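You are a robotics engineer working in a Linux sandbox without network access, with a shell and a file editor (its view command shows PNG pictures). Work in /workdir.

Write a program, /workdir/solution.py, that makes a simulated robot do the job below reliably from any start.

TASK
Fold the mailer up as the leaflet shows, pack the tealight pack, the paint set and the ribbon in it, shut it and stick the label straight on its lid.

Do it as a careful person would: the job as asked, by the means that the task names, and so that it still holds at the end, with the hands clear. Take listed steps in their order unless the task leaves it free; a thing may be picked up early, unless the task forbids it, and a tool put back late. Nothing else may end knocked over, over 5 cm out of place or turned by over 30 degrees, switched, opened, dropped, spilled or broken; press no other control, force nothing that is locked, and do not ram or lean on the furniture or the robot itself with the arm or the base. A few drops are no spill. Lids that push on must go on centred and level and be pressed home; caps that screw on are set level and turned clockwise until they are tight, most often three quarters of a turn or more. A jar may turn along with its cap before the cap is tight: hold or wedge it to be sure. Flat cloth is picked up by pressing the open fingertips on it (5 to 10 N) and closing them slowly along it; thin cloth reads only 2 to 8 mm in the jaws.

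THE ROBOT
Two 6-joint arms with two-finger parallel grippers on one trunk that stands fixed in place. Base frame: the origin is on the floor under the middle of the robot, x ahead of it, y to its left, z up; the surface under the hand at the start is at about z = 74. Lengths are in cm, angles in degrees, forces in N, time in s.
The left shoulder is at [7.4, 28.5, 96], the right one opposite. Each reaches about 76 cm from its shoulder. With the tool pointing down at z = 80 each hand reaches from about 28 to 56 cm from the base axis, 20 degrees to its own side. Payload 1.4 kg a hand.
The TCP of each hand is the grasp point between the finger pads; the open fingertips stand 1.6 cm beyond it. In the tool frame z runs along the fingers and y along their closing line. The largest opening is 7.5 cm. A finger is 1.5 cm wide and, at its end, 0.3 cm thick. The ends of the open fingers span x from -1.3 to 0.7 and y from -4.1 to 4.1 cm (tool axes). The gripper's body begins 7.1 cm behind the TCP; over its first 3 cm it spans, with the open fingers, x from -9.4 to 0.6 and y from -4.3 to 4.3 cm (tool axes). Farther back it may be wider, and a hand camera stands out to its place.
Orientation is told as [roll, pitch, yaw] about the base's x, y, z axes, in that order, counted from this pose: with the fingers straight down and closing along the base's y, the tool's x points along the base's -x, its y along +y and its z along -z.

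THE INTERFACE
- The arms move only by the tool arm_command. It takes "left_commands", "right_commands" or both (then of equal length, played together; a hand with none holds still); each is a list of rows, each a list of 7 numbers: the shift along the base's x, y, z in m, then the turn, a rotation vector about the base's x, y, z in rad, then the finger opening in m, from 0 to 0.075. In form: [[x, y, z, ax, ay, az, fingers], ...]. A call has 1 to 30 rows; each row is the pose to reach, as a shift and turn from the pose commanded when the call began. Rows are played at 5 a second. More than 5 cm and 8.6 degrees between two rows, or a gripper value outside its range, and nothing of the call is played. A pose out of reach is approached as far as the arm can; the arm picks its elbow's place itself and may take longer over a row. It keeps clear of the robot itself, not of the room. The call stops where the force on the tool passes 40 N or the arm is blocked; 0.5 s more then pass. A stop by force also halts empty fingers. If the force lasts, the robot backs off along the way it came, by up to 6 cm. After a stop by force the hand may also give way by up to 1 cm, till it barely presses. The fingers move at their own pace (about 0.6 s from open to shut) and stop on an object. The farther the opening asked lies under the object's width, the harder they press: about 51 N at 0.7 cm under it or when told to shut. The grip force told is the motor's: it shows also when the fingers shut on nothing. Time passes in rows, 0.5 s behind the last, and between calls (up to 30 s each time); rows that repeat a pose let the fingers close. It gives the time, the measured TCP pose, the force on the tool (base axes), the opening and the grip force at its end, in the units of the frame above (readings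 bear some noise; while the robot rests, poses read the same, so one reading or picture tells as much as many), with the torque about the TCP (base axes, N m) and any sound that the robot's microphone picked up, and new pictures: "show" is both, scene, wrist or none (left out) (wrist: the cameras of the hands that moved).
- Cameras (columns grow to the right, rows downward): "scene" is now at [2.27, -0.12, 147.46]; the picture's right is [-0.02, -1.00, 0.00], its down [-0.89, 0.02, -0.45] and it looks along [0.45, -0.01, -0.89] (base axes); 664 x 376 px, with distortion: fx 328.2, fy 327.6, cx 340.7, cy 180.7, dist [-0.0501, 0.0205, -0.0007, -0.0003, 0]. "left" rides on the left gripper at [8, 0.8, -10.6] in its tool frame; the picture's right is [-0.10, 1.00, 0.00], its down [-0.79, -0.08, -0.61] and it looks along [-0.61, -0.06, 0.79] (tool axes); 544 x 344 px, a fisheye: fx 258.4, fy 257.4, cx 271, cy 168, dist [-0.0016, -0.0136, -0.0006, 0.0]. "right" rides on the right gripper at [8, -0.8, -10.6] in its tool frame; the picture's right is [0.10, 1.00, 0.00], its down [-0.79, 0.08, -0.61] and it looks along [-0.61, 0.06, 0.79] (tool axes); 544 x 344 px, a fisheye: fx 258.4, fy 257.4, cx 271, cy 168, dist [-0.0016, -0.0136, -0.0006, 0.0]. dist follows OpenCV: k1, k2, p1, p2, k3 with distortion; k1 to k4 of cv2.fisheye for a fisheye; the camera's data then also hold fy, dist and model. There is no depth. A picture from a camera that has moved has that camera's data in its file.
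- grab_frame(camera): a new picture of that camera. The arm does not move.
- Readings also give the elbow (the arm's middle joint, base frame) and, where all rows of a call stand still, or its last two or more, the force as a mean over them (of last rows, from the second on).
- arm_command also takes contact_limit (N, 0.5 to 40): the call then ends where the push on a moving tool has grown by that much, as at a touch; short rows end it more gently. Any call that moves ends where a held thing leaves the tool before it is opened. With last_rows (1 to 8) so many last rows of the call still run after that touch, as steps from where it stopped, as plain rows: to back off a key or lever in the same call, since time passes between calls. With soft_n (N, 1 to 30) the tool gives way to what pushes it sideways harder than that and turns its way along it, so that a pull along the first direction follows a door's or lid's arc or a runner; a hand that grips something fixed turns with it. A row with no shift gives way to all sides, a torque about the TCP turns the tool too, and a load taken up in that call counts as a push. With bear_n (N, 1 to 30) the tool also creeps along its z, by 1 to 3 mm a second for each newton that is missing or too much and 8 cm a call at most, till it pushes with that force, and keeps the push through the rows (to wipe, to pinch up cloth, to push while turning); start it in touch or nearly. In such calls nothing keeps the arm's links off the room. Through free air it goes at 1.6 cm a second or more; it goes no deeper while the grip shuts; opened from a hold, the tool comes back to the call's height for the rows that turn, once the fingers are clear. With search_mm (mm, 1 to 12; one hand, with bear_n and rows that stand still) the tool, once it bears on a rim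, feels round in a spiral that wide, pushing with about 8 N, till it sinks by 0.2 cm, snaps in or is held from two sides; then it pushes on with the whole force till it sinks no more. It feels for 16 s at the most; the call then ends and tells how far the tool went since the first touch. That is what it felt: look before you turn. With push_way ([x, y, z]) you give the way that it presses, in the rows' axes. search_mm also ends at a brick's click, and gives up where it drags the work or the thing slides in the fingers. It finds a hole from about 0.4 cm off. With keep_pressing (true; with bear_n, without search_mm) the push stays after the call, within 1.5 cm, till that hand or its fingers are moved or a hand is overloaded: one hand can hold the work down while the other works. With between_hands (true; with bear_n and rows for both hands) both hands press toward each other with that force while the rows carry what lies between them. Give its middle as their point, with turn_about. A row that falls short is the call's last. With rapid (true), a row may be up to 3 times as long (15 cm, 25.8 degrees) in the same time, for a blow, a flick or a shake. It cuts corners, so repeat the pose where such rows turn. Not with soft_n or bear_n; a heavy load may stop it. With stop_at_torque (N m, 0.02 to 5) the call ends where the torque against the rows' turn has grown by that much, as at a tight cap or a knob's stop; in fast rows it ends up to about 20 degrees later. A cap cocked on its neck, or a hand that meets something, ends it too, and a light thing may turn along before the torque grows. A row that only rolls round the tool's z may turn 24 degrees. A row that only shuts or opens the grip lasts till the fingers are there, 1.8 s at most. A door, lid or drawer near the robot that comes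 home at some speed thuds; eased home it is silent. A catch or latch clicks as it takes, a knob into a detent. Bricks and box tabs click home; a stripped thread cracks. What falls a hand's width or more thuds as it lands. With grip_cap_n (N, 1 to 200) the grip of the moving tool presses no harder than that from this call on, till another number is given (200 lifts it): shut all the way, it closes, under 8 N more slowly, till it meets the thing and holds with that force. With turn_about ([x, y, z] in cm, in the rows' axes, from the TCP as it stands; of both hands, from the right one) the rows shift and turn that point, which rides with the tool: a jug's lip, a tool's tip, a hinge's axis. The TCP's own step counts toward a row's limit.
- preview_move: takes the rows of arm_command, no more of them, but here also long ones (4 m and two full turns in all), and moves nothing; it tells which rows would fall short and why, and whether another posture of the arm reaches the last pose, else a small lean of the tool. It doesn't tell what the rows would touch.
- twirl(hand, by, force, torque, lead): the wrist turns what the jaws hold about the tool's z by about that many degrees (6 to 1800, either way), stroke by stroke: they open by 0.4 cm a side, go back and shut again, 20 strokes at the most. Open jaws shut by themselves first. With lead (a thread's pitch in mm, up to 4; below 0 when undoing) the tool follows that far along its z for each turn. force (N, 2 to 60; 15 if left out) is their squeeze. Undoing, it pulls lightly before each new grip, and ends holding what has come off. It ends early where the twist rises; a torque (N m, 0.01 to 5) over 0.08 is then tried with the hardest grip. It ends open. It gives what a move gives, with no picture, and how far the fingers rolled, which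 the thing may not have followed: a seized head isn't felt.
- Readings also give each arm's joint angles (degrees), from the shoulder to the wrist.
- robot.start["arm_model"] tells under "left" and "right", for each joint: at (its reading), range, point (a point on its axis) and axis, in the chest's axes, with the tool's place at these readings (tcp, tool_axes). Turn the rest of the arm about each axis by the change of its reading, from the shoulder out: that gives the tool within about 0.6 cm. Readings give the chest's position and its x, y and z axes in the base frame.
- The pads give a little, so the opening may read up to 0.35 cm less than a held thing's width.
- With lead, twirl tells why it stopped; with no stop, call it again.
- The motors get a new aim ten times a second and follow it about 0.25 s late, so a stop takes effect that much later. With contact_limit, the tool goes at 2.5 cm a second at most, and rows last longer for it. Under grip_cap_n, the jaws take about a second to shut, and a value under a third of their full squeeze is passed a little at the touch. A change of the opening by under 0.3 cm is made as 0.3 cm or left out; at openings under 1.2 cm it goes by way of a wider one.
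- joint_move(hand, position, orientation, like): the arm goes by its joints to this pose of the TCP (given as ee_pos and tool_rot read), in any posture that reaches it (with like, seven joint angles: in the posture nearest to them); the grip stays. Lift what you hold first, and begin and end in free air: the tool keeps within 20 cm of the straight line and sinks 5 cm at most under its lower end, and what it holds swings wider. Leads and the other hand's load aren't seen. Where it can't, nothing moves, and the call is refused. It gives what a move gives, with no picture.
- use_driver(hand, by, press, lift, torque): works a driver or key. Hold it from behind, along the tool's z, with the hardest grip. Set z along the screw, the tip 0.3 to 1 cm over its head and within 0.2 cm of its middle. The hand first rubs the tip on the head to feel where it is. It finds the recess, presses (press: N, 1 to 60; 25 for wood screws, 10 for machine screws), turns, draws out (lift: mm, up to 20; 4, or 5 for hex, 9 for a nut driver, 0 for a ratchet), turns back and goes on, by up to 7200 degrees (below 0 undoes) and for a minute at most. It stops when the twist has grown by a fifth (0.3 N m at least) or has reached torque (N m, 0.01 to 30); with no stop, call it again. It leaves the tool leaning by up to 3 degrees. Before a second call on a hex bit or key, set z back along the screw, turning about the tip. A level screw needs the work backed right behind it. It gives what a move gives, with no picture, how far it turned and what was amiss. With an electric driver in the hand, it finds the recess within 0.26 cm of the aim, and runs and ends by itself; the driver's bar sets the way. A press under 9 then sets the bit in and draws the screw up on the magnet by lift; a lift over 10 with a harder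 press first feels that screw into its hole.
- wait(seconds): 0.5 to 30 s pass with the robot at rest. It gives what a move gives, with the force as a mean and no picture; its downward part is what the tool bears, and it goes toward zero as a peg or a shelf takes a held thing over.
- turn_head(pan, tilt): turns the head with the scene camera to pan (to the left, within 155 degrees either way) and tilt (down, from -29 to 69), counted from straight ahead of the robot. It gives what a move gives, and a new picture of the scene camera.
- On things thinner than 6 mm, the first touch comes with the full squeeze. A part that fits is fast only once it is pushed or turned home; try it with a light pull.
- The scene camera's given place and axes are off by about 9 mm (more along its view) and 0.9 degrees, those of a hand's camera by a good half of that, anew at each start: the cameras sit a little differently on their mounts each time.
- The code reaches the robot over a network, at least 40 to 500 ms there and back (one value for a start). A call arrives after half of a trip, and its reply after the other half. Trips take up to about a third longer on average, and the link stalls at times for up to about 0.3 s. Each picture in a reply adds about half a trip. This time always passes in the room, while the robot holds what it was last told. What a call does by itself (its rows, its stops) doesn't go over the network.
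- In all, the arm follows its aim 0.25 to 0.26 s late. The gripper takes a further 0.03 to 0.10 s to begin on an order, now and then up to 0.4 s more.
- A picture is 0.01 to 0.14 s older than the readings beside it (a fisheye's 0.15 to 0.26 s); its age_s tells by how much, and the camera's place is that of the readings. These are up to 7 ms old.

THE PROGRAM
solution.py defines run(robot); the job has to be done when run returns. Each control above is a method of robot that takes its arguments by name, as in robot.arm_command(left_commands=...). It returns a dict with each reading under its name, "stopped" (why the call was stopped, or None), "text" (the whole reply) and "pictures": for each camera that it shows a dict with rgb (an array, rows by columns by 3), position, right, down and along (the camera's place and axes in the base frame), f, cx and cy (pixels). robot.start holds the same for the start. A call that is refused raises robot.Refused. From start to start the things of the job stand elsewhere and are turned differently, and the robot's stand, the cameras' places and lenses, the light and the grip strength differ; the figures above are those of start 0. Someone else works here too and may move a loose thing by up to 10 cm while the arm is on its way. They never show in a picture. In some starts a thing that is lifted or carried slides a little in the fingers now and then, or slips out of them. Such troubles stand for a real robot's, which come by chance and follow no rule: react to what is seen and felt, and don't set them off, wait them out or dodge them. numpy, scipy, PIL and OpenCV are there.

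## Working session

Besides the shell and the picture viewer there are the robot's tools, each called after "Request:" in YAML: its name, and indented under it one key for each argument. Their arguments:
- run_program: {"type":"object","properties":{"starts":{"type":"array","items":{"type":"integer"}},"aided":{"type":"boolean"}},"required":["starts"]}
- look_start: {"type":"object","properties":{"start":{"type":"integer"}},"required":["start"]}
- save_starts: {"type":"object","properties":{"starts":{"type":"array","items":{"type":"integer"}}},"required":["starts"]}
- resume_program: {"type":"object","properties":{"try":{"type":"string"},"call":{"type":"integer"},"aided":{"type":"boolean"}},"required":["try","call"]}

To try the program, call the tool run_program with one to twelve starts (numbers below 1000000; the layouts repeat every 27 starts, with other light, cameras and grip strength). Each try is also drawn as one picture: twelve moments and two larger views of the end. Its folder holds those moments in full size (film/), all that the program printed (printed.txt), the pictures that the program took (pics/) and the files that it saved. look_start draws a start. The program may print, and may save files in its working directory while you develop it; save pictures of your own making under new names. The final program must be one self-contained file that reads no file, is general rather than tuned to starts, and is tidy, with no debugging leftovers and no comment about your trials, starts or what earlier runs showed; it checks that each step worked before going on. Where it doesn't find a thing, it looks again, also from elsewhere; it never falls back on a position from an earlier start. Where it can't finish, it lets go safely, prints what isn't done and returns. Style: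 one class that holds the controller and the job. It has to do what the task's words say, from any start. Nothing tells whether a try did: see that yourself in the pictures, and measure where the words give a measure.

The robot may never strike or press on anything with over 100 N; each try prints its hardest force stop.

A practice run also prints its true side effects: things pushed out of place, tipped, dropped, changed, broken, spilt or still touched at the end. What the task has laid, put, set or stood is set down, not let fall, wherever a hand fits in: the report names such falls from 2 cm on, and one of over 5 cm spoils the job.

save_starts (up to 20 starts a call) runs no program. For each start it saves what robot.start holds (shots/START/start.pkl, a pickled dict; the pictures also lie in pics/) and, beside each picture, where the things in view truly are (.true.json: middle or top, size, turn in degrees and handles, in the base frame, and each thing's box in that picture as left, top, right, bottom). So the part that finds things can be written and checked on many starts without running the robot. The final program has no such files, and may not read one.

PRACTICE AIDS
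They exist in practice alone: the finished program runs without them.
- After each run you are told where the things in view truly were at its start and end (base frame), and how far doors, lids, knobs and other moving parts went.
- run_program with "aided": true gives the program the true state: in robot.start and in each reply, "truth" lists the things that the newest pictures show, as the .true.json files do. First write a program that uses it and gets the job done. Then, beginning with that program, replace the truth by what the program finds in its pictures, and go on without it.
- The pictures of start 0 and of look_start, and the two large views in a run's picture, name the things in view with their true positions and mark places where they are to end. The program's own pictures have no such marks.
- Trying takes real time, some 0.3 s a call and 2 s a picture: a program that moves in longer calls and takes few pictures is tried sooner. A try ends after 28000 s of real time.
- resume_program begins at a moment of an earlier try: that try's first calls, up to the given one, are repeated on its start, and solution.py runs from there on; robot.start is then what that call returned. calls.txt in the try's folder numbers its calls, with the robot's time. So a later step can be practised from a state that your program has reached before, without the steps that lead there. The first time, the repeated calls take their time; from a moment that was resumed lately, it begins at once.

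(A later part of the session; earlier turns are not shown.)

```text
truly, at the start (base frame, cm): mailer middle [32.4, -11.7, 74.1], turned -71.0 degrees; tealight pack middle [30.7, -48.8, 75.9], turned -56.0 degrees; mailer inside top [32.8, -11.6, 74.3], turned -71.0 degrees; paint set middle [38.4, -44.1, 75.9], turned -63.0 degrees; ribbon middle [46.1, -39.4, 75.8], turned -59.0 degrees; label middle [39.2, 31.0, 81.5], turned -88.0 degrees; project board middle [38.4, -44.1, 74.4], turned -59.0 degrees; mailer left outer wall middle [28.1, 0.5, 74.1], turned to -0.0 degrees (shut 90.0, open 0.0); mailer left wall top middle [26.9, 3.8, 74.1], turned to 0.0 degrees (shut 90.0, open 0.0); mailer left front ear middle [20.2, -3.3, 74.1], turned to -0.0 degrees (shut 90.0, open 0.0); mailer right front ear middle [28.2, -25.9, 74.1], turned to -0.0 degrees (shut 90.0, open 0.0); mailer left inner wall middle [25.8, 7.0, 74.1], turned to 0.0 degrees (shut 90.0, open 0.0); mailer right inner wall middle [39.0, -30.5, 74.1], turned to 0.0 degrees (shut 90.0, open 0.0); mailer left back ear middle [36.6, 2.4, 74.1], turned to 0.0 degrees (shut 90.0, open 0.0); mailer right wall top middle [37.9, -27.3, 74.1], turned to 0.0 degrees (shut 90.0, open 0.0); mailer front wall middle [24.1, -14.7, 74.1], turned to 0.0 degrees (shut 90.0, open 0.0)
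truly, at the end (base frame, cm): mailer middle [38.6, -6.1, 74.1], turned -90.0 degrees; label middle [38.8, -6.0, 80.4], turned -92.0 degrees; project board middle [38.4, -44.1, 74.4], turned -59.0 degrees; label feeder middle [44.2, 31.2, 77.7], turned -88.0 degrees; mailer right wall top middle [38.5, -15.7, 80.5], turned to 88.7 degrees (shut 90.0, open 0.0); mailer right outer wall middle [38.5, -16.0, 77.3], turned to 89.6 degrees (shut 90.0, open 0.0); mailer right inner wall middle [38.5, -15.3, 77.4], turned to 90.7 degrees (shut 90.0, open 0.0); mailer right lid wing middle [38.6, -14.7, 77.9], turned to 93.5 degrees (shut 90.0, open 0.0); yellow t-shirt middle [56.7, -62.9, 77.4], its own corners (two of the hem, then the upper outer ends) [[66.4, -59.7, 74.3], [57.1, -59.4, 74.1], [49.8, -55.7, 74.4], [60.1, -72.5, 74.1]], the middle of its top edge [47.2, -67.0, 75.1], 23% lying open; mailer lid middle [38.6, -6.1, 80.2], turned to 91.3 degrees (shut 90.0, open 0.0); mailer front wall middle [32.9, -6.1, 77.3], turned to 89.3 degrees (shut 90.0, open 0.0); mailer left wall top middle [38.6, 3.4, 80.4], turned to 90.9 degrees (shut 90.0, open 0.0); mailer left outer wall middle [38.6, 3.7, 77.3], turned to 89.6 degrees (shut 90.0, open 0.0); mailer left inner wall middle [38.6, 3.0, 77.3], turned to 88.5 degrees (shut 90.0, open 0.0)
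truly, parts that move: mailer left outer wall turns from 90 (shut) to 0 (open) degrees: -0 at the start, -0 to 90.4 on the way, 89.6 at the end; mailer left wall top turns from 90 (shut) to 0 (open) degrees: 0 at the start, -0.4 to 97.9 on the way, 90.9 at the end; mailer left front ear turns from 90 (shut) to 0 (open) degrees: -0 at the start, -0.4 to 169 on the way, 89.5 at the end; mailer right front ear turns from 90 (shut) to 0 (open) degrees: -0 at the start, -0 to 170.4 on the way, 89.5 at the end; mailer left inner wall turns from 90 (shut) to 0 (open) degrees: 0 at the start, -0.2 to 105.7 on the way, 88.5 at the end; mailer right inner wall turns from 90 (shut) to 0 (open) degrees: 0 at the start, 0 to 110.9 on the way, 90.7 at the end; mailer left back ear turns from 90 (shut) to 0 (open) degrees: 0 at the start, -42.3 to 165.9 on the way, 89.5 at the end; mailer right wall top turns from 90 (shut) to 0 (open) degrees: 0 at the start, 0 to 97.7 on the way, 88.7 at the end

start 135: the program ran to its end; ended at 879 s after 911 calls; force stops 1, the hardest at 43 N; side effects: none; picture: runs/122_start135/film.png
truly, at the start (base frame, cm): mailer middle [35.5, 4.3, 74.1], turned -86.0 degrees; tealight pack middle [34.2, -44.4, 75.9], turned -28.0 degrees; mailer inside top [35.9, 4.3, 74.3], turned -86.0 degrees; paint set middle [38.8, -36.7, 75.9], turned -35.0 degrees; ribbon middle [43.3, -28.9, 75.8], turned -31.0 degrees; label middle [44.5, 41.0, 81.5], turned -90.0 degrees; mailer front wall middle [26.8, 3.7, 74.1], turned to 0.0 degrees (shut 90.0, open 0.0); mailer left front ear middle [26.1, 15.7, 74.1], turned to -0.0 degrees (shut 90.0, open 0.0); mailer right front ear middle [27.7, -8.3, 74.1], turned to -0.0 degrees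 (shut 90.0, open 0.0); mailer left outer wall middle [34.6, 17.2, 74.1], turned to -0.0 degrees (shut 90.0, open 0.0); mailer right outer wall middle [36.4, -8.7, 74.1], turned to -0.0 degrees (shut 90.0, open 0.0); mailer back wall middle [44.3, 4.9, 74.1], turned to -0.0 degrees (shut 90.0, open 0.0); mailer left wall top middle [34.4, 20.7, 74.1], turned to 0.0 degrees (shut 90.0, open 0.0); mailer right wall top middle [36.6, -12.2, 74.1], turned to 0.0 degrees (shut 90.0, open 0.0); mailer left back ear middle [43.4, 16.8, 74.1], turned to 0.0 degrees (shut 90.0, open 0.0); mailer left inner wall middle [34.2, 24.1, 74.1], turned to 0.0 degrees (shut 90.0, open 0.0)
truly, at the end (base frame, cm): label middle [39.6, -3.2, 80.4], turned -100.0 degrees; project board middle [38.8, -36.7, 74.4], turned -31.0 degrees; label feeder middle [49.5, 41.0, 77.7], turned -90.0 degrees; mailer right wall top middle [39.5, -13.0, 80.5], turned to 87.6 degrees (shut 90.0, open 0.0); mailer right outer wall middle [39.5, -13.4, 77.3], turned to 89.6 degrees (shut 90.0, open 0.0); mailer right inner wall middle [39.5, -12.7, 77.4], turned to 91.7 degrees (shut 90.0, open 0.0); yellow t-shirt middle [61.7, -52.9, 77.4], its own corners (two of the hem, then the upper outer ends) [[71.4, -49.7, 74.3], [62.1, -49.4, 74.1], [54.8, -45.7, 74.4], [65.1, -62.5, 74.1]], the middle of its top edge [52.2, -57.0, 75.1], 23% lying open; mailer left wall top middle [40.8, 6.0, 80.4], turned to 92.4 degrees (shut 90.0, open 0.0); mailer left outer wall middle [40.8, 6.3, 77.3], turned to 89.6 degrees (shut 90.0, open 0.0); mailer left inner wall middle [40.8, 5.6, 77.3], turned to 86.9 degrees (shut 90.0, open 0.0); mailer lid middle [40.2, -3.5, 80.2], turned to 91.4 degrees (shut 90.0, open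 0.0); mailer front wall middle [34.5, -3.1, 77.3], turned to 89.3 degrees (shut 90.0, open 0.0)
truly, parts that move: mailer front wall turns from 90 (shut) to 0 (open) degrees: 0 at the start, 0 to 114.4 on the way, 89.3 at the end; mailer left front ear turns from 90 (shut) to 0 (open) degrees: -0 at the start, -0.4 to 170.9 on the way, 89.5 at the end; mailer right front ear turns from 90 (shut) to 0 (open) degrees: -0 at the start, -0 to 170 on the way, 89.5 at the end; mailer left outer wall turns from 90 (shut) to 0 (open) degrees: -0 at the start, -0 to 90.3 on the way, 89.6 at the end; mailer right outer wall turns from 90 (shut) to 0 (open) degrees: -0 at the start, -1.4 to 90.4 on the way, 89.6 at the end; mailer back wall turns from 90 (shut) to 0 (open) degrees: -0 at the start, -0.2 to 162 on the way, 91.1 at the end; mailer left wall top turns from 90 (shut) to 0 (open) degrees: 0 at the start, 0 to 97.9 on the way, 92.4 at the end; mailer right wall top turns from 90 (shut) to 0 (open) degrees: 0 at the start, 0 to 90.9 on the way, 87.6 at the end

start 136: the program ran to its end; ended at 958 s after 790 calls; force stops 0; side effects: none; picture: runs/122_start136/film.png
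truly, at the start (base frame, cm): mailer middle [35.9, -2.0, 74.1], turned -92.0 degrees; tealight pack middle [41.2, -49.8, 75.9], turned 4.0 degrees; mailer inside top [36.3, -2.0, 74.3], turned -92.0 degrees; paint set middle [40.9, -40.8, 75.9], turned -3.0 degrees; ribbon middle [40.7, -31.8, 75.8], turned 1.0 degrees; label middle [44.5, 36.0, 81.5], turned -90.0 degrees; mailer front wall middle [27.2, -1.7, 74.1], turned to 0.0 degrees (shut 90.0, open 0.0); mailer left front ear middle [27.7, 10.3, 74.1], turned to -0.0 degrees (shut 90.0, open 0.0); project board middle [40.9, -40.8, 74.4], turned 1.0 degrees; mailer left outer wall middle [36.4, 11.0, 74.1], turned to -0.0 degrees (shut 90.0, open 0.0); mailer right inner wall middle [35.3, -21.9, 74.1], turned to 0.0 degrees (shut 90.0, open 0.0); mailer left wall top middle [36.5, 14.5, 74.1], turned to 0.0 degrees (shut 90.0, open 0.0); mailer right front ear middle [26.9, -13.7, 74.1], turned to -0.0 degrees (shut 90.0, open 0.0); mailer right wall top middle [35.4, -18.5, 74.1], turned to 0.0 degrees (shut 90.0, open 0.0); mailer back wall middle [44.7, -2.3, 74.1], turned to -0.0 degrees (shut 90.0, open 0.0); mailer left inner wall middle [36.6, 17.9, 74.1], turned to 0.0 degrees (shut 90.0, open 0.0)
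truly, at the end (base frame, cm): mailer middle [39.8, -1.2, 74.1], turned -90.0 degrees; mailer inside top [40.2, -1.2, 74.3], turned -90.0 degrees; label middle [39.3, -1.6, 80.4], turned -86.0 degrees; project board middle [41.0, -40.8, 74.4], turned 1.0 degrees; label feeder middle [49.5, 36.0, 77.7], turned -90.0 degrees; mailer right wall top middle [39.8, -10.7, 80.4], turned to 90.7 degrees (shut 90.0, open 0.0); mailer right outer wall middle [39.8, -11.0, 77.3], turned to 89.6 degrees (shut 90.0, open 0.0); mailer right inner wall middle [39.8, -10.3, 77.3], turned to 88.6 degrees (shut 90.0, open 0.0); mailer left wall top middle [39.8, 8.4, 80.4], turned to 91.3 degrees (shut 90.0, open 0.0); yellow t-shirt middle [61.7, -57.9, 77.4], its own corners (two of the hem, then the upper outer ends) [[71.4, -54.7, 74.3], [62.1, -54.4, 74.1], [54.8, -50.7, 74.4], [65.1, -67.5, 74.1]], the middle of its top edge [52.2, -62.0, 75.1], 23% lying open; mailer left outer wall middle [39.8, 8.7, 77.3], turned to 89.6 degrees (shut 90.0, open 0.0); mailer left inner wall middle [39.8, 8.0, 77.3], turned to 88.0 degrees (shut 90.0, open 0.0)
truly, parts that move: mailer front wall turns from 90 (shut) to 0 (open) degrees: 0 at the start, 0 to 114.1 on the way, 89.2 at the end; mailer left front ear turns from 90 (shut) to 0 (open) degrees: -0 at the start, -0.5 to 170.9 on the way, 89.5 at the end; mailer left outer wall turns from 90 (shut) to 0 (open) degrees: -0 at the start, -0 to 90.1 on the way, 89.6 at the end; mailer right inner wall turns from 90 (shut) to 0 (open) degrees: 0 at the start, 0 to 111.4 on the way, 88.6 at the end; mailer left wall top turns from 90 (shut) to 0 (open) degrees: 0 at the start, 0 to 97.8 on the way, 91.3 at the end; mailer right front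 ear turns from 90 (shut) to 0 (open) degrees: -0 at the start, -0 to 170.3 on the way, 89.5 at the end; mailer right wall top turns from 90 (shut) to 0 (open) degrees: 0 at the start, 0 to 97.9 on the way, 90.7 at the end; mailer back wall turns from 90 (shut) to 0 (open) degrees: -0 at the start, -0.2 to 161 on the way, 91.2 at the end

start 138: the program ran to its end; ended at 1109 s after 822 calls; force stops 0; side effects: none; picture: runs/122_start138/film.png
truly, at the start (base frame, cm): mailer middle [40.9, -13.1, 74.1], turned -109.0 degrees; tealight pack middle [53.2, -40.7, 75.9], turned 104.0 degrees; mailer inside top [41.3, -13.2, 74.3], turned -109.0 degrees; paint set middle [44.3, -42.4, 75.9], turned 97.0 degrees; ribbon middle [35.5, -44.1, 75.8], turned 101.0 degrees; label middle [49.5, 31.0, 81.5], turned -90.0 degrees; mailer front wall middle [32.7, -10.2, 74.1], turned to 0.0 degrees (shut 90.0, open 0.0); mailer left front ear middle [36.8, 1.1, 74.1], turned to -0.0 degrees (shut 90.0, open 0.0); mailer right inner wall middle [34.3, -31.9, 74.1], turned to 0.0 degrees (shut 90.0, open 0.0); mailer right wall top middle [35.5, -28.6, 74.1], turned to 0.0 degrees (shut 90.0, open 0.0); mailer right outer wall middle [36.6, -25.3, 74.1], turned to -0.0 degrees (shut 90.0, open 0.0); mailer right front ear middle [28.8, -21.5, 74.1], turned to -0.0 degrees (shut 90.0, open 0.0); mailer left outer wall middle [45.3, -0.8, 74.1], turned to -0.0 degrees (shut 90.0, open 0.0); mailer right back ear middle [45.1, -27.3, 74.1], turned to 0.0 degrees (shut 90.0, open 0.0); mailer left wall top middle [46.4, 2.5, 74.1], turned to 0.0 degrees (shut 90.0, open 0.0); project board middle [44.3, -42.4, 74.4], turned 101.0 degrees
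truly, at the end (base frame, cm): mailer middle [40.0, -5.1, 74.1], turned -90.0 degrees; label middle [39.8, -4.9, 80.4], turned -89.0 degrees; project board middle [44.3, -42.4, 74.4], turned 101.0 degrees; label feeder middle [54.3, 31.2, 77.7], turned -92.0 degrees; mailer right wall top middle [40.0, -14.6, 80.5], turned to 89.6 degrees (shut 90.0, open 0.0); mailer right outer wall middle [40.0, -14.9, 77.3], turned to 89.6 degrees (shut 90.0, open 0.0); mailer right inner wall middle [40.0, -14.2, 77.4], turned to 89.7 degrees (shut 90.0, open 0.0); mailer right lid wing middle [40.1, -13.6, 77.9], turned to 93.3 degrees (shut 90.0, open 0.0); mailer lid middle [40.1, -5.1, 80.2], turned to 91.2 degrees (shut 90.0, open 0.0); mailer front wall middle [34.3, -5.1, 77.3], turned to 89.2 degrees (shut 90.0, open 0.0); mailer left wall top middle [40.0, 4.5, 80.4], turned to 90.8 degrees (shut 90.0, open 0.0); mailer left outer wall middle [40.0, 4.8, 77.3], turned to 89.6 degrees (shut 90.0, open 0.0); mailer left inner wall middle [40.0, 4.1, 77.3], turned to 88.6 degrees (shut 90.0, open 0.0); mailer left lid wing middle [40.1, 3.5, 77.9], turned to 93.7 degrees (shut 90.0, open 0.0); mailer back wall middle [45.6, -5.1, 77.3], turned to 91.2 degrees (shut 90.0, open 0.0)
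truly, parts that move: mailer front wall turns from 90 (shut) to 0 (open) degrees: 0 at the start, 0 to 115.7 on the way, 89.2 at the end; mailer left front ear turns from 90 (shut) to 0 (open) degrees: -0 at the start, -0.4 to 170.4 on the way, 89.5 at the end; mailer right inner wall turns from 90 (shut) to 0 (open) degrees: 0 at the start, 0 to 106.7 on the way, 89.7 at the end; mailer right wall top turns from 90 (shut) to 0 (open) degrees: 0 at the start, 0 to 98.2 on the way, 89.6 at the end; mailer right outer wall turns from 90 (shut) to 0 (open) degrees: -0 at the start, -0 to 90.4 on the way, 89.6 at the end; mailer right front ear turns from 90 (shut) to 0 (open) degrees: -0 at the start, -0 to 171.1 on the way, 89.5 at the end; mailer left outer wall turns from 90 (shut) to 0 (open) degrees: -0 at the start, -0 to 90 on the way, 89.6 at the end; mailer right back ear turns from 90 (shut) to 0 (open) degrees: 0 at the start, -67.8 to 153.9 on the way, 89.5 at the end

start 139: the program ran to its end; ended at 381 s after 311 calls; force stops 0; side effects: none; picture: runs/122_start139/film.png
truly, at the start (base frame, cm): mailer middle [34.2, 2.3, 74.1], turned -89.0 degrees; tealight pack middle [30.3, -36.1, 75.9], turned -77.0 degrees; mailer inside top [34.6, 2.3, 74.3], turned -89.0 degrees; paint set middle [39.2, -34.6, 75.9], turned -84.0 degrees; ribbon middle [48.1, -33.1, 75.8], turned -80.0 degrees; label middle [39.5, 36.0, 81.5], turned -90.0 degrees; mailer right inner wall middle [34.4, -17.6, 74.1], turned to 0.0 degrees (shut 90.0, open 0.0); mailer right wall top middle [34.4, -14.2, 74.1], turned to 0.0 degrees (shut 90.0, open 0.0); mailer right outer wall middle [34.4, -10.7, 74.1], turned to -0.0 degrees (shut 90.0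, open 0.0); project board middle [39.2, -34.6, 74.4], turned -80.0 degrees; mailer right front ear middle [25.7, -9.8, 74.1], turned to -0.0 degrees (shut 90.0, open 0.0); mailer front wall middle [25.5, 2.2, 74.1], turned to 0.0 degrees (shut 90.0, open 0.0); mailer right back ear middle [43.0, -9.6, 74.1], turned to 0.0 degrees (shut 90.0, open 0.0); mailer left front ear middle [25.5, 14.2, 74.1], turned to -0.0 degrees (shut 90.0, open 0.0); mailer left outer wall middle [34.1, 15.3, 74.1], turned to -0.0 degrees (shut 90.0, open 0.0); mailer back wall middle [43.1, 2.4, 74.1], turned to -0.0 degrees (shut 90.0, open 0.0)
truly, at the end (base frame, cm): mailer middle [40.5, 3.3, 74.2], turned -91.0 degrees; tealight pack middle [30.3, -36.1, 75.9], turned -77.0 degrees; mailer inside top [40.9, 3.3, 74.3], turned -91.0 degrees; paint set middle [39.2, -34.6, 75.9], turned -84.0 degrees; ribbon middle [48.1, -33.1, 75.8], turned -80.0 degrees; label middle [39.5, 36.0, 81.5], turned -90.0 degrees; label feeder middle [44.5, 36.0, 77.7], turned -90.0 degrees; project board middle [39.2, -34.6, 74.4], turned -80.0 degrees; mailer left inner wall middle [40.9, 23.2, 74.4], turned to 1.2 degrees (shut 90.0, open 0.0); mailer left front ear middle [33.6, 15.5, 76.8], turned to -0.0 degrees (shut 90.0, open 0.0); mailer left wall top middle [40.8, 19.8, 74.2], turned to 1.2 degrees (shut 90.0, open 0.0); mailer right inner wall middle [40.1, -16.6, 74.2], turned to 0.1 degrees (shut 90.0, open 0.0); mailer left outer wall middle [40.7, 16.3, 74.2], turned to 0.3 degrees (shut 90.0, open 0.0); yellow t-shirt middle [56.7, -57.9, 77.4], its own corners (two of the hem, then the upper outer ends) [[66.4, -54.7, 74.3], [57.1, -54.4, 74.1], [49.8, -50.7, 74.4], [60.1, -67.5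, 74.1]], the middle of its top edge [47.2, -62.0, 75.1], 23% lying open; mailer right wall top middle [40.1, -13.2, 74.2], turned to 0.2 degrees (shut 90.0, open 0.0); mailer left back ear middle [49.4, 15.1, 74.2], turned to 1.2 degrees (shut 90.0, open 0.0)
truly, parts that move: mailer right inner wall turns from 90 (shut) to 0 (open) degrees: 0 at the start, 0 to 0.1 on the way, 0.1 at the end; mailer right wall top turns from 90 (shut) to 0 (open) degrees: 0 at the start, 0 to 0.2 on the way, 0.2 at the end; mailer right outer wall turns from 90 (shut) to 0 (open) degrees: -0 at the start, -0 to 0.8 on the way, 0.4 at the end; mailer right front ear turns from 90 (shut) to 0 (open) degrees: -0 at the start, -0 to 170.4 on the way, 73.9 at the end; mailer front wall turns from 90 (shut) to 0 (open) degrees: 0 at the start, 0 to 116.3 on the way, 60.6 at the end; mailer right back ear turns from 90 (shut) to 0 (open) degrees: 0 at the start, 0 to 1.3 on the way, 0.4 at the end; mailer left front ear turns from 90 (shut) to 0 (open) degrees: -0 at the start, -0 to -0 on the way, -0 at the end; mailer left outer wall turns from 90 (shut) to 0 (open) degrees: -0 at the start, -0 to 2.3 on the way, 0.3 at the end
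Trying to fold the right back ear in: the mailer doesn't look as it should.
Trying to fold the right back ear in: the mailer doesn't look as it should.
Trying to fold the right back ear in: the mailer doesn't look as it should.

start 140: the program ran to its end; ended at 796 s after 730 calls; force stops 0; side effects: none; picture: runs/122_start140/film.png
truly, at the start (base frame, cm): mailer middle [42.6, -3.6, 74.1], turned -86.0 degrees; tealight pack middle [42.2, -40.5, 75.9], turned -73.0 degrees; mailer inside top [43.0, -3.6, 74.3], turned -86.0 degrees; paint set middle [50.9, -38.3, 75.9], turned -80.0 degrees; ribbon middle [59.6, -36.1, 75.8], turned -76.0 degrees; label middle [54.5, 31.0, 81.5], turned -90.0 degrees; mailer left front ear middle [33.0, 7.7, 74.1], turned to -0.0 degrees (shut 90.0, open 0.0); mailer front wall middle [33.8, -4.3, 74.1], turned to -0.0 degrees (shut 90.0, open 0.0); mailer left outer wall middle [41.6, 9.4, 74.1], turned to -0.0 degrees (shut 90.0, open 0.0); mailer left wall top middle [41.3, 12.8, 74.1], turned to 0.0 degrees (shut 90.0, open 0.0); mailer left inner wall middle [41.0, 16.3, 74.1], turned to 0.0 degrees (shut 90.0, open 0.0); mailer right front ear middle [34.9, -16.2, 74.1], turned to -0.0 degrees (shut 90.0, open 0.0); mailer left back ear middle [50.3, 9.0, 74.1], turned to 0.0 degrees (shut 90.0, open 0.0); mailer back wall middle [51.4, -2.9, 74.1], turned to -0.0 degrees (shut 90.0, open 0.0); mailer right outer wall middle [43.6, -16.6, 74.1], turned to -0.0 degrees (shut 90.0, open 0.0); mailer right wall top middle [43.8, -20.0, 74.1], turned to 0.0 degrees (shut 90.0, open 0.0)
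truly, at the end (base frame, cm): label middle [38.0, -3.6, 80.4], turned -90.0 degrees; project board middle [50.9, -38.3, 74.4], turned -76.0 degrees; mailer right wall top middle [37.7, -13.1, 80.4], turned to 90.5 degrees (shut 90.0, open 0.0); mailer right outer wall middle [37.7, -13.4, 77.3], turned to 89.6 degrees (shut 90.0, open 0.0); mailer right inner wall middle [37.7, -12.7, 77.3], turned to 88.8 degrees (shut 90.0, open 0.0); mailer right lid wing middle [37.8, -12.3, 77.9], turned to 90.1 degrees (shut 90.0, open 0.0); label feeder middle [59.5, 31.0, 77.7], turned -90.0 degrees; mailer left wall top middle [37.5, 5.9, 80.4], turned to 90.6 degrees (shut 90.0, open 0.0); mailer left outer wall middle [37.5, 6.3, 77.3], turned to 89.6 degrees (shut 90.0, open 0.0); mailer left inner wall middle [37.5, 5.6, 77.3], turned to 88.7 degrees (shut 90.0, open 0.0); mailer lid middle [37.6, -3.6, 80.2], turned to 91.2 degrees (shut 90.0, open 0.0); mailer front wall middle [31.9, -3.6, 77.3], turned to 89.2 degrees (shut 90.0, open 0.0)
truly, parts that move: mailer left front ear turns from 90 (shut) to 0 (open) degrees: -0 at the start, -0.5 to 170.3 on the way, 89.5 at the end; mailer front wall turns from 90 (shut) to 0 (open) degrees: -0 at the start, -0 to 115.8 on the way, 89.2 at the end; mailer left outer wall turns from 90 (shut) to 0 (open) degrees: -0 at the start, -0 to 90.4 on the way, 89.6 at the end; mailer left wall top turns from 90 (shut) to 0 (open) degrees: 0 at the start, 0 to 98.1 on the way, 90.6 at the end; mailer left inner wall turns from 90 (shut) to 0 (open) degrees: 0 at the start, 0 to 104.9 on the way, 88.7 at the end; mailer right front ear turns from 90 (shut) to 0 (open) degrees: -0 at the start, -0 to 170.9 on the way, 89.5 at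 the end; mailer left back ear turns from 90 (shut) to 0 (open) degrees: 0 at the start, -39.8 to 167.7 on the way, 89.5 at the end; mailer back wall turns from 90 (shut) to 0 (open) degrees: -0 at the start, -0.2 to 161.2 on the way, 90.9 at the end

start 141: the program ran to its end; ended at 1030 s after 853 calls; force stops 0; side effects: none; picture: runs/122_start141/film.png
truly, at the start (base frame, cm): mailer middle [35.7, 2.1, 74.1], turned -117.0 degrees; tealight pack middle [39.4, -42.3, 75.9], turned -12.0 degrees; mailer inside top [36.0, 2.0, 74.3], turned -117.0 degrees; paint set middle [41.8, -33.6, 75.9], turned -19.0 degrees; ribbon middle [44.2, -24.9, 75.8], turned -15.0 degrees; label middle [44.5, 41.0, 81.5], turned -90.0 degrees; mailer front wall middle [27.9, 6.2, 74.1], turned to 0.0 degrees (shut 90.0, open 0.0); mailer right front ear middle [22.5, -4.6, 74.1], turned to -0.0 degrees (shut 90.0, open 0.0); mailer left front ear middle [33.4, 16.8, 74.1], turned to -0.0 degrees (shut 90.0, open 0.0); mailer right outer wall middle [29.7, -9.4, 74.1], turned to -0.0 degrees (shut 90.0, open 0.0); mailer right inner wall middle [26.6, -15.6, 74.1], turned to 0.0 degrees (shut 90.0, open 0.0); mailer right wall top middle [28.1, -12.5, 74.1], turned to 0.0 degrees (shut 90.0, open 0.0); mailer left outer wall middle [41.6, 13.7, 74.1], turned to -0.0 degrees (shut 90.0, open 0.0); mailer back wall middle [43.5, -1.9, 74.1], turned to -0.0 degrees (shut 90.0, open 0.0); mailer right back ear middle [37.9, -12.5, 74.1], turned to 0.0 degrees (shut 90.0, open 0.0); project board middle [41.8, -33.6, 74.4], turned -15.0 degrees
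truly, at the end (base frame, cm): label middle [39.1, -3.2, 80.4], turned -87.0 degrees; project board middle [41.8, -33.6, 74.4], turned -15.0 degrees; label feeder middle [49.5, 41.0, 77.7], turned -90.0 degrees; mailer right wall top middle [39.1, -12.6, 80.4], turned to 90.5 degrees (shut 90.0, open 0.0); mailer right outer wall middle [39.2, -13.0, 77.3], turned to 89.6 degrees (shut 90.0, open 0.0); mailer right inner wall middle [39.1, -12.3, 77.3], turned to 88.9 degrees (shut 90.0, open 0.0); mailer right lid wing middle [39.2, -11.7, 77.9], turned to 92.0 degrees (shut 90.0, open 0.0); yellow t-shirt middle [61.7, -52.9, 77.4], its own corners (two of the hem, then the upper outer ends) [[71.4, -49.7, 74.3], [62.1, -49.4, 74.1], [54.8, -45.7, 74.4], [65.1, -62.5, 74.1]], the middle of its top edge [52.2, -57.0, 75.1], 23% lying open; mailer left wall top middle [38.5, 6.4, 80.5], turned to 90.0 degrees (shut 90.0, open 0.0); mailer left outer wall middle [38.5, 6.7, 77.3], turned to 89.6 degrees (shut 90.0, open 0.0); mailer left inner wall middle [38.5, 6.0, 77.4], turned to 89.3 degrees (shut 90.0, open 0.0); mailer lid middle [38.9, -3.1, 80.2], turned to 91.2 degrees (shut 90.0, open 0.0); mailer front wall middle [33.1, -3.3, 77.3], turned to 89.2 degrees (shut 90.0, open 0.0)
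truly, parts that move: mailer front wall turns from 90 (shut) to 0 (open) degrees: 0 at the start, 0 to 116.2 on the way, 89.2 at the end; mailer right front ear turns from 90 (shut) to 0 (open) degrees: -0 at the start, -0 to 169.2 on the way, 89.5 at the end; mailer left front ear turns from 90 (shut) to 0 (open) degrees: -0 at the start, -0.3 to 168.6 on the way, 89.5 at the end; mailer right outer wall turns from 90 (shut) to 0 (open) degrees: -0 at the start, -0 to 90.4 on the way, 89.6 at the end; mailer right inner wall turns from 90 (shut) to 0 (open) degrees: 0 at the start, 0 to 108.8 on the way, 88.9 at the end; mailer right wall top turns from 90 (shut) to 0 (open) degrees: 0 at the start, 0 to 98.4 on the way, 90.5 at the end; mailer left outer wall turns from 90 (shut) to 0 (open) degrees: -0 at the start, -0 to 90.4 on the way, 89.6 at the end; mailer back wall turns from 90 (shut) to 0 (open) degrees: -0 at the start, -0.4 to 161.7 on the way, 91.2 at the end

start 142: the program ran to its end; ended at 1051 s after 893 calls; force stops 0; side effects: none; picture: runs/122_start142/film.png
truly, at the start (base frame, cm): mailer middle [33.3, -5.3, 74.1], turned -104.0 degrees; tealight pack middle [56.0, -35.9, 75.9], turned 107.0 degrees; mailer inside top [33.7, -5.4, 74.3], turned -104.0 degrees; paint set middle [47.3, -38.0, 75.9], turned 100.0 degrees; ribbon middle [38.6, -40.1, 75.8], turned 104.0 degrees; label middle [39.5, 31.0, 81.5], turned -90.0 degrees; mailer front wall middle [24.8, -3.3, 74.1], turned to 0.0 degrees (shut 90.0, open 0.0); mailer left front ear middle [27.7, 8.4, 74.1], turned to -0.0 degrees (shut 90.0, open 0.0); mailer left outer wall middle [36.4, 7.3, 74.1], turned to -0.0 degrees (shut 90.0, open 0.0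); mailer right inner wall middle [28.6, -24.7, 74.1], turned to 0.0 degrees (shut 90.0, open 0.0); mailer left wall top middle [37.2, 10.7, 74.1], turned to 0.0 degrees (shut 90.0, open 0.0); mailer right wall top middle [29.4, -21.4, 74.1], turned to 0.0 degrees (shut 90.0, open 0.0); mailer left inner wall middle [38.0, 14.0, 74.1], turned to 0.0 degrees (shut 90.0, open 0.0); mailer right outer wall middle [30.3, -18.0, 74.1], turned to -0.0 degrees (shut 90.0, open 0.0); mailer left back ear middle [44.6, 4.3, 74.1], turned to 0.0 degrees (shut 90.0, open 0.0); mailer back wall middle [41.9, -7.4, 74.1], turned to -0.0 degrees (shut 90.0, open 0.0)
truly, at the end (base frame, cm): mailer middle [38.7, -5.7, 74.1], turned -92.0 degrees; label middle [39.1, -6.0, 80.4], turned -89.0 degrees; label feeder middle [44.5, 31.0, 77.7], turned -90.0 degrees; project board middle [47.3, -38.0, 74.4], turned 104.0 degrees; mailer right wall top middle [38.5, -15.2, 80.5], turned to 89.7 degrees (shut 90.0, open 0.0); mailer right outer wall middle [38.4, -15.6, 77.3], turned to 89.6 degrees (shut 90.0, open 0.0); mailer right inner wall middle [38.5, -14.8, 77.4], turned to 89.6 degrees (shut 90.0, open 0.0); mailer right lid wing middle [38.6, -14.3, 77.9], turned to 93.3 degrees (shut 90.0, open 0.0); yellow t-shirt middle [56.7, -62.9, 77.4], its own corners (two of the hem, then the upper outer ends) [[66.4, -59.7, 74.3], [57.1, -59.4, 74.1], [49.8, -55.7, 74.4], [60.1, -72.5, 74.1]], the middle of its top edge [47.2, -67.0, 75.1], 23% lying open; mailer lid middle [38.7, -5.7, 80.2], turned to 91.2 degrees (shut 90.0, open 0.0); mailer front wall middle [33.0, -5.6, 77.3], turned to 89.2 degrees (shut 90.0, open 0.0); mailer left wall top middle [38.9, 3.8, 80.5], turned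 to 90.4 degrees (shut 90.0, open 0.0); mailer left outer wall middle [39.0, 4.1, 77.3], turned to 89.6 degrees (shut 90.0, open 0.0); mailer left inner wall middle [38.9, 3.4, 77.3], turned to 88.9 degrees (shut 90.0, open 0.0)
truly, parts that move: mailer front wall turns from 90 (shut) to 0 (open) degrees: 0 at the start, 0 to 118.7 on the way, 89.2 at the end; mailer left front ear turns from 90 (shut) to 0 (open) degrees: -0 at the start, -0.3 to 172 on the way, 89.5 at the end; mailer left outer wall turns from 90 (shut) to 0 (open) degrees: -0 at the start, -0 to 90.5 on the way, 89.6 at the end; mailer right inner wall turns from 90 (shut) to 0 (open) degrees: 0 at the start, 0 to 111.1 on the way, 89.6 at the end; mailer left wall top turns from 90 (shut) to 0 (open) degrees: 0 at the start, 0 to 98.7 on the way, 90.4 at the end; mailer right wall top turns from 90 (shut) to 0 (open) degrees: 0 at the start, 0 to 97.8 on the way, 89.7 at the end; mailer left inner wall turns from 90 (shut) to 0 (open) degrees: 0 at the start, 0 to 110.9 on the way, 88.9 at the end; mailer right outer wall turns from 90 (shut) to 0 (open) degrees: -0 at the start, -0 to 90.4 on the way, 89.6 at the end

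start 143: the program ran to its end; ended at 369 s after 309 calls; force stops 0; side effects: none; picture: runs/122_start143/film.png
truly, at the start (base frame, cm): mailer middle [32.1, -5.1, 74.1], turned -88.0 degrees; tealight pack middle [39.2, -41.3, 75.9], turned -61.0 degrees; mailer inside top [32.5, -5.1, 74.3], turned -88.0 degrees; paint set middle [47.3, -37.4, 75.9], turned -68.0 degrees; ribbon middle [55.4, -33.5, 75.8], turned -64.0 degrees; label middle [39.5, 36.0, 81.5], turned -90.0 degrees; mailer left front ear middle [23.0, 6.6, 74.1], turned to -0.0 degrees (shut 90.0, open 0.0); mailer left outer wall middle [31.7, 7.9, 74.1], turned to -0.0 degrees (shut 90.0, open 0.0); mailer left wall top middle [31.5, 11.4, 74.1], turned to 0.0 degrees (shut 90.0, open 0.0); mailer front wall middle [23.4, -5.4, 74.1], turned to 0.0 degrees (shut 90.0, open 0.0); mailer left inner wall middle [31.4, 14.8, 74.1], turned to 0.0 degrees (shut 90.0, open 0.0); mailer left back ear middle [40.4, 7.2, 74.1], turned to 0.0 degrees (shut 90.0, open 0.0); mailer back wall middle [40.9, -4.8, 74.1], turned to -0.0 degrees (shut 90.0, open 0.0); mailer right front ear middle [23.9, -17.4, 74.1], turned to -0.0 degrees (shut 90.0, open 0.0); mailer left lid wing middle [49.2, 6.6, 74.1], turned to 0.0 degrees (shut 90.0, open 0.0); mailer right outer wall middle [32.6, -18.1, 74.1], turned to -0.0 degrees (shut 90.0, open 0.0)
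truly, at the end (base frame, cm): mailer middle [39.2, -1.3, 74.2], turned -89.0 degrees; tealight pack middle [39.2, -41.3, 75.9], turned -61.0 degrees; mailer inside top [39.6, -1.3, 74.3], turned -89.0 degrees; paint set middle [47.3, -37.4, 75.9], turned -68.0 degrees; ribbon middle [55.4, -33.5, 75.8], turned -64.0 degrees; label middle [39.5, 36.0, 81.5], turned -90.0 degrees; label feeder middle [44.5, 36.0, 77.7], turned -90.0 degrees; project board middle [47.3, -37.4, 74.4], turned -64.0 degrees; mailer right inner wall middle [39.4, -21.2, 74.3], turned to 0.4 degrees (shut 90.0, open 0.0); mailer left inner wall middle [38.9, 18.6, 74.4], turned to 1.2 degrees (shut 90.0, open 0.0); mailer right wall top middle [39.3, -17.8, 74.2], turned to 0.5 degrees (shut 90.0, open 0.0); yellow t-shirt middle [56.7, -57.9, 77.4], its own corners (two of the hem, then the upper outer ends) [[66.4, -54.7, 74.3], [57.1, -54.4, 74.1], [49.8, -50.7, 74.4], [60.1, -67.5, 74.1]], the middle of its top edge [47.2, -62.0, 75.1], 23% lying open; mailer left wall top middle [39.0, 15.2, 74.2], turned to 1.2 degrees (shut 90.0, open 0.0); mailer right front ear middle [34.3, -10.8, 78.0], turned to 91.6 degrees (shut 90.0, open 0.0); mailer right outer wall middle [39.3, -14.3, 74.2], turned to 0.4 degrees (shut 90.0, open 0.0); mailer left front ear middle [31.9, 10.6, 76.8], turned to 0.0 degrees (shut 90.0, open 0.0)
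truly, parts that move: mailer left front ear turns from 90 (shut) to 0 (open) degrees: -0 at the start, -0 to -0 on the way, 0 at the end; mailer left outer wall turns from 90 (shut) to 0 (open) degrees: -0 at the start, -0 to 2.3 on the way, 0.4 at the end; mailer left wall top turns from 90 (shut) to 0 (open) degrees: 0 at the start, 0 to 1.7 on the way, 1.2 at the end; mailer front wall turns from 90 (shut) to 0 (open) degrees: 0 at the start, 0 to 116 on the way, 60.2 at the end; mailer left inner wall turns from 90 (shut) to 0 (open) degrees: 0 at the start, 0 to 1.4 on the way, 1.2 at the end; mailer left back ear turns from 90 (shut) to 0 (open) degrees: 0 at the start, 0 to 1.4 on the way, 1.3 at the end; mailer back wall turns from 90 (shut) to 0 (open) degrees: -0 at the start, -0 to 2.6 on the way, 0 at the end; mailer right front ear turns from 90 (shut) to 0 (open) degrees: -0 at the start, -0 to 171.2 on the way, 91.6 at the end
Trying to fold the right back ear in: the mailer doesn't look as it should.
Trying to fold the right back ear in: the mailer doesn't look as it should.
Trying to fold the right back ear in: the mailer doesn't look as it should.
```

```bash
cd /workdir && ls && wc -l src/*.py && cat sm.sh lg.sh f.sh && ./sm.sh 122 | cut -c1-220 | head -150
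```

```text
__pycache__
cal1.py
cal2.py
cal3.py
cal4.py
core.py
cs.py
cs2.py
cs3.py
dev.py
dry.py
dry2.py
e1.py
ed.py
exp.py
exp_close.py
exp_ear.py
exp_label.py
exp_left.py
exp_lid.py
exp_pack.py
exp_pv.py
exp_roll.py
exp_side.py
exp_tuck.py
f.sh
fit0.py
ft.py
geo.py
geo2.py
hook.py
job.py
kin.py
lay.py
lg.sh
loc_test.py
mk.sh
mont.py
o.sh
off.py
old
opt.py
out.sh
pics
pvfit.py
runs
shots
sm.sh
sn.py
snaps.py
solution.py
src
st
start0
sweep.py
t1.py
t10.py
t11.py
t12.py
t13.py
t14.py
t15.py
t16.py
t17.py
t18.py
t19.py
t2.py
t20.py
t21.py
t22.py
t23.py
t24.py
t3.py
t4.py
t5.py
t6.py
t7.py
t8.py
t9.py
tips.py
tools.py
view
  151 src/1_head.py
  290 src/2_motion.py
  493 src/3_sight.py
  407 src/4_fold.py
  130 src/5_pack.py
  129 src/6_lid.py
  116 src/7_label.py
   77 src/8_job.py
 1793 total
#!/bin/sh
# sm.sh RUN... : state at the last step and the failure
for r in "$@"; do for d in runs/$r*; do echo "## $d"; grep '^==' $d/log.txt | tail -1 | cut -c1-210; grep -h 'FAILED\|TROUBLE\|stopped' $d/log.txt | sed "s/'\(work\|move\|play\|run\|add_rows\|leg\|<lambda>\|<genexpr>\):[0-9]*',\? \?//g" | cut -c1-260; done; done
#!/bin/sh
# lg.sh RUN [from-call] [to-call] [width]: log between calls; RUN is a prefix, or 087:14 for a start
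d=$(ls -d runs/$(echo $1 | sed 's/:\(.*\)/_start\1/')  runs/$1* 2>/dev/null | head -1)
awk -v n=${2:-40} -v m=${3:-9999} '/^\[/{c=substr($1,2)+0} c>=n && c<=m {print}' $d/log.txt | cut -c1-${4:-170}
#!/bin/sh
# f.sh RUN:START step [lines] [width]: the log of a step, without the letting go
./lg.sh $1 0 99999 ${4:-150} | sed -n "/^== $2 /,\$p" | grep -v 'let_go:\|choose_place\|    place' | sed "s/'\(work\|move\|play\|run\|add_rows\|leg\|<lambda>\|<genexpr>\):[0-9]*',\? \?//g" | head -${3:-40}
## runs/122_start135
== end call 911 t=878 cpu=40 [40.16 -2.85 -2.79] li=87 lt=92 lo=90 lfe=90 ri=92 lbe=90 rt=88 lw=91 B=91 L=91 F=89 T=88 ro=90 rbe=90 rfe=90 rw=93
[125] lift_front_edge:1025  F=26 | d[0.1,-0.3,0] L[-7.3,3.9,3.1]F[-6,2,20]g7.3/0 stopped in row 6 (left hand): the force on the tool passed its limit at 43 N (the readings
## runs/122_start136
== end call 790 t=957 cpu=40 [39.04 -1.25  0.15] ri=89 rt=91 li=88 ro=90 lt=91 rfe=90 rbe=90 lo=90 lbe=90 lw=94 B=91 lfe=90 L=91 F=89 T=88 rw=94
## runs/122_start138
== end call 822 t=1107 cpu=38 [39.01 -5.11 -0.46] ri=90 rt=90 ro=90 rfe=90 rbe=90 rw=93 F=89 B=91 lfe=90 lo=90 lt=91 li=89 lbe=90 lw=94 L=91 T=88
## runs/122_start139
== rbe call 195 t=224 cpu=14 [39.2   2.9   0.56] F=89 rfe=64
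TROUBLE ['fold_flap:1163', 'locate:600'] RuntimeError("the mailer doesn't look as it should")
TROUBLE ['fold_flap:1161', 'fold_back_ear:1197', 'steady_for:1317', 'hold_front:1077', 'approach:987', 'locate:600'] RuntimeError("the mailer doesn't look as it should")
TROUBLE ['fold_flap:1163', 'locate:600'] RuntimeError("the mailer doesn't look as it should")
FAILED rbe
## runs/122_start140
== end call 730 t=795 cpu=38 [37.25 -3.75  1.48] ri=89 rt=90 rfe=90 li=89 ro=90 lt=91 lfe=90 lo=90 lbe=90 B=91 lw=92 L=91 F=89 T=88 rbe=90 rw=90
## runs/122_start141
== end call 853 t=1029 cpu=37 [38.27 -3.36  1.78] lfe=90 ri=89 li=89 lt=90 rt=90 rbe=90 rw=92 lo=90 F=89 lbe=90 B=91 lw=92 rfe=90 ro=90 L=91 T=88
## runs/122_start142
== end call 893 t=1050 cpu=42 [38.81 -5.34 -1.17] ri=90 rt=90 ro=90 rbe=90 rfe=90 rw=93 li=89 lbe=90 lo=90 lt=90 lw=93 B=91 L=91 lfe=90 F=89 T=88
[708] bend_tuck:1537  T=146 | d[-0.2,-0.2,1] L[3.7,0.3,14.3]F[-1,1,4]g2.5/2 stopped in row 13 (left hand): the held thing left the tool; the commanded pose is now the
## runs/122_start143
== rbe call 233 t=262 cpu=15 [38.12 -0.96  2.29] rfe=92 F=88
TROUBLE ['fold_flap:1163', 'locate:600'] RuntimeError("the mailer doesn't look as it should")
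TROUBLE ['fold_flap:1161', 'fold_back_ear:1197', 'steady_for:1317', 'hold_front:1077', 'approach:987', 'locate:600'] RuntimeError("the mailer doesn't look as it should")
TROUBLE ['fold_flap:1161', 'fold_back_ear:1197', 'steady_for:1317', 'hold_front:1077', 'approach:987', 'locate:600'] RuntimeError("the mailer doesn't look as it should")
FAILED rbe
## runs/122_start148
== front call 57 t=93 cpu=12 [45.82 -4.15 28.15] 
TROUBLE ['fold_front:1113'] RuntimeError("the front wall's edge can't be lifted")
TROUBLE ['fold_front:1104', 'slide_blank:976'] RuntimeError("the blank didn't slide to its place")
TROUBLE ['fold_front:1104', 'slide_blank:976'] RuntimeError("the blank didn't slide to its place")
FAILED front
## runs/122_start151
== end call 890 t=865 cpu=46 [37.1  -3.59 -2.97] ri=91 li=88 rt=89 rfe=90 lt=91 ro=90 lo=90 lbe=90 lw=92 B=91 lfe=90 L=91 F=89 rbe=90 rw=91 T=88
TROUBLE ['fold_flap:1166'] RuntimeError("it doesn't stay bent")
## runs/122_start154
== end call 833 t=923 cpu=43 [38.92 -6.07  0.58] ri=91 rfe=90 rt=89 ro=90 rbe=90 F=89 rw=94 lbe=90 lo=90 lt=91 lw=93 li=88 B=91 L=91 lfe=90 T=89
## runs/122_start157
== front call 57 t=80 cpu=10 [35.32 -5.8  -5.92] 
TROUBLE ['fold_front:1104', 'slide_blank:976'] RuntimeError("the blank didn't slide to its place")
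TROUBLE ['fold_front:1104', 'slide_blank:976'] RuntimeError("the blank didn't slide to its place")
TROUBLE ['fold_front:1104', 'slide_blank:976'] RuntimeError("the blank didn't slide to its place")
FAILED front
```

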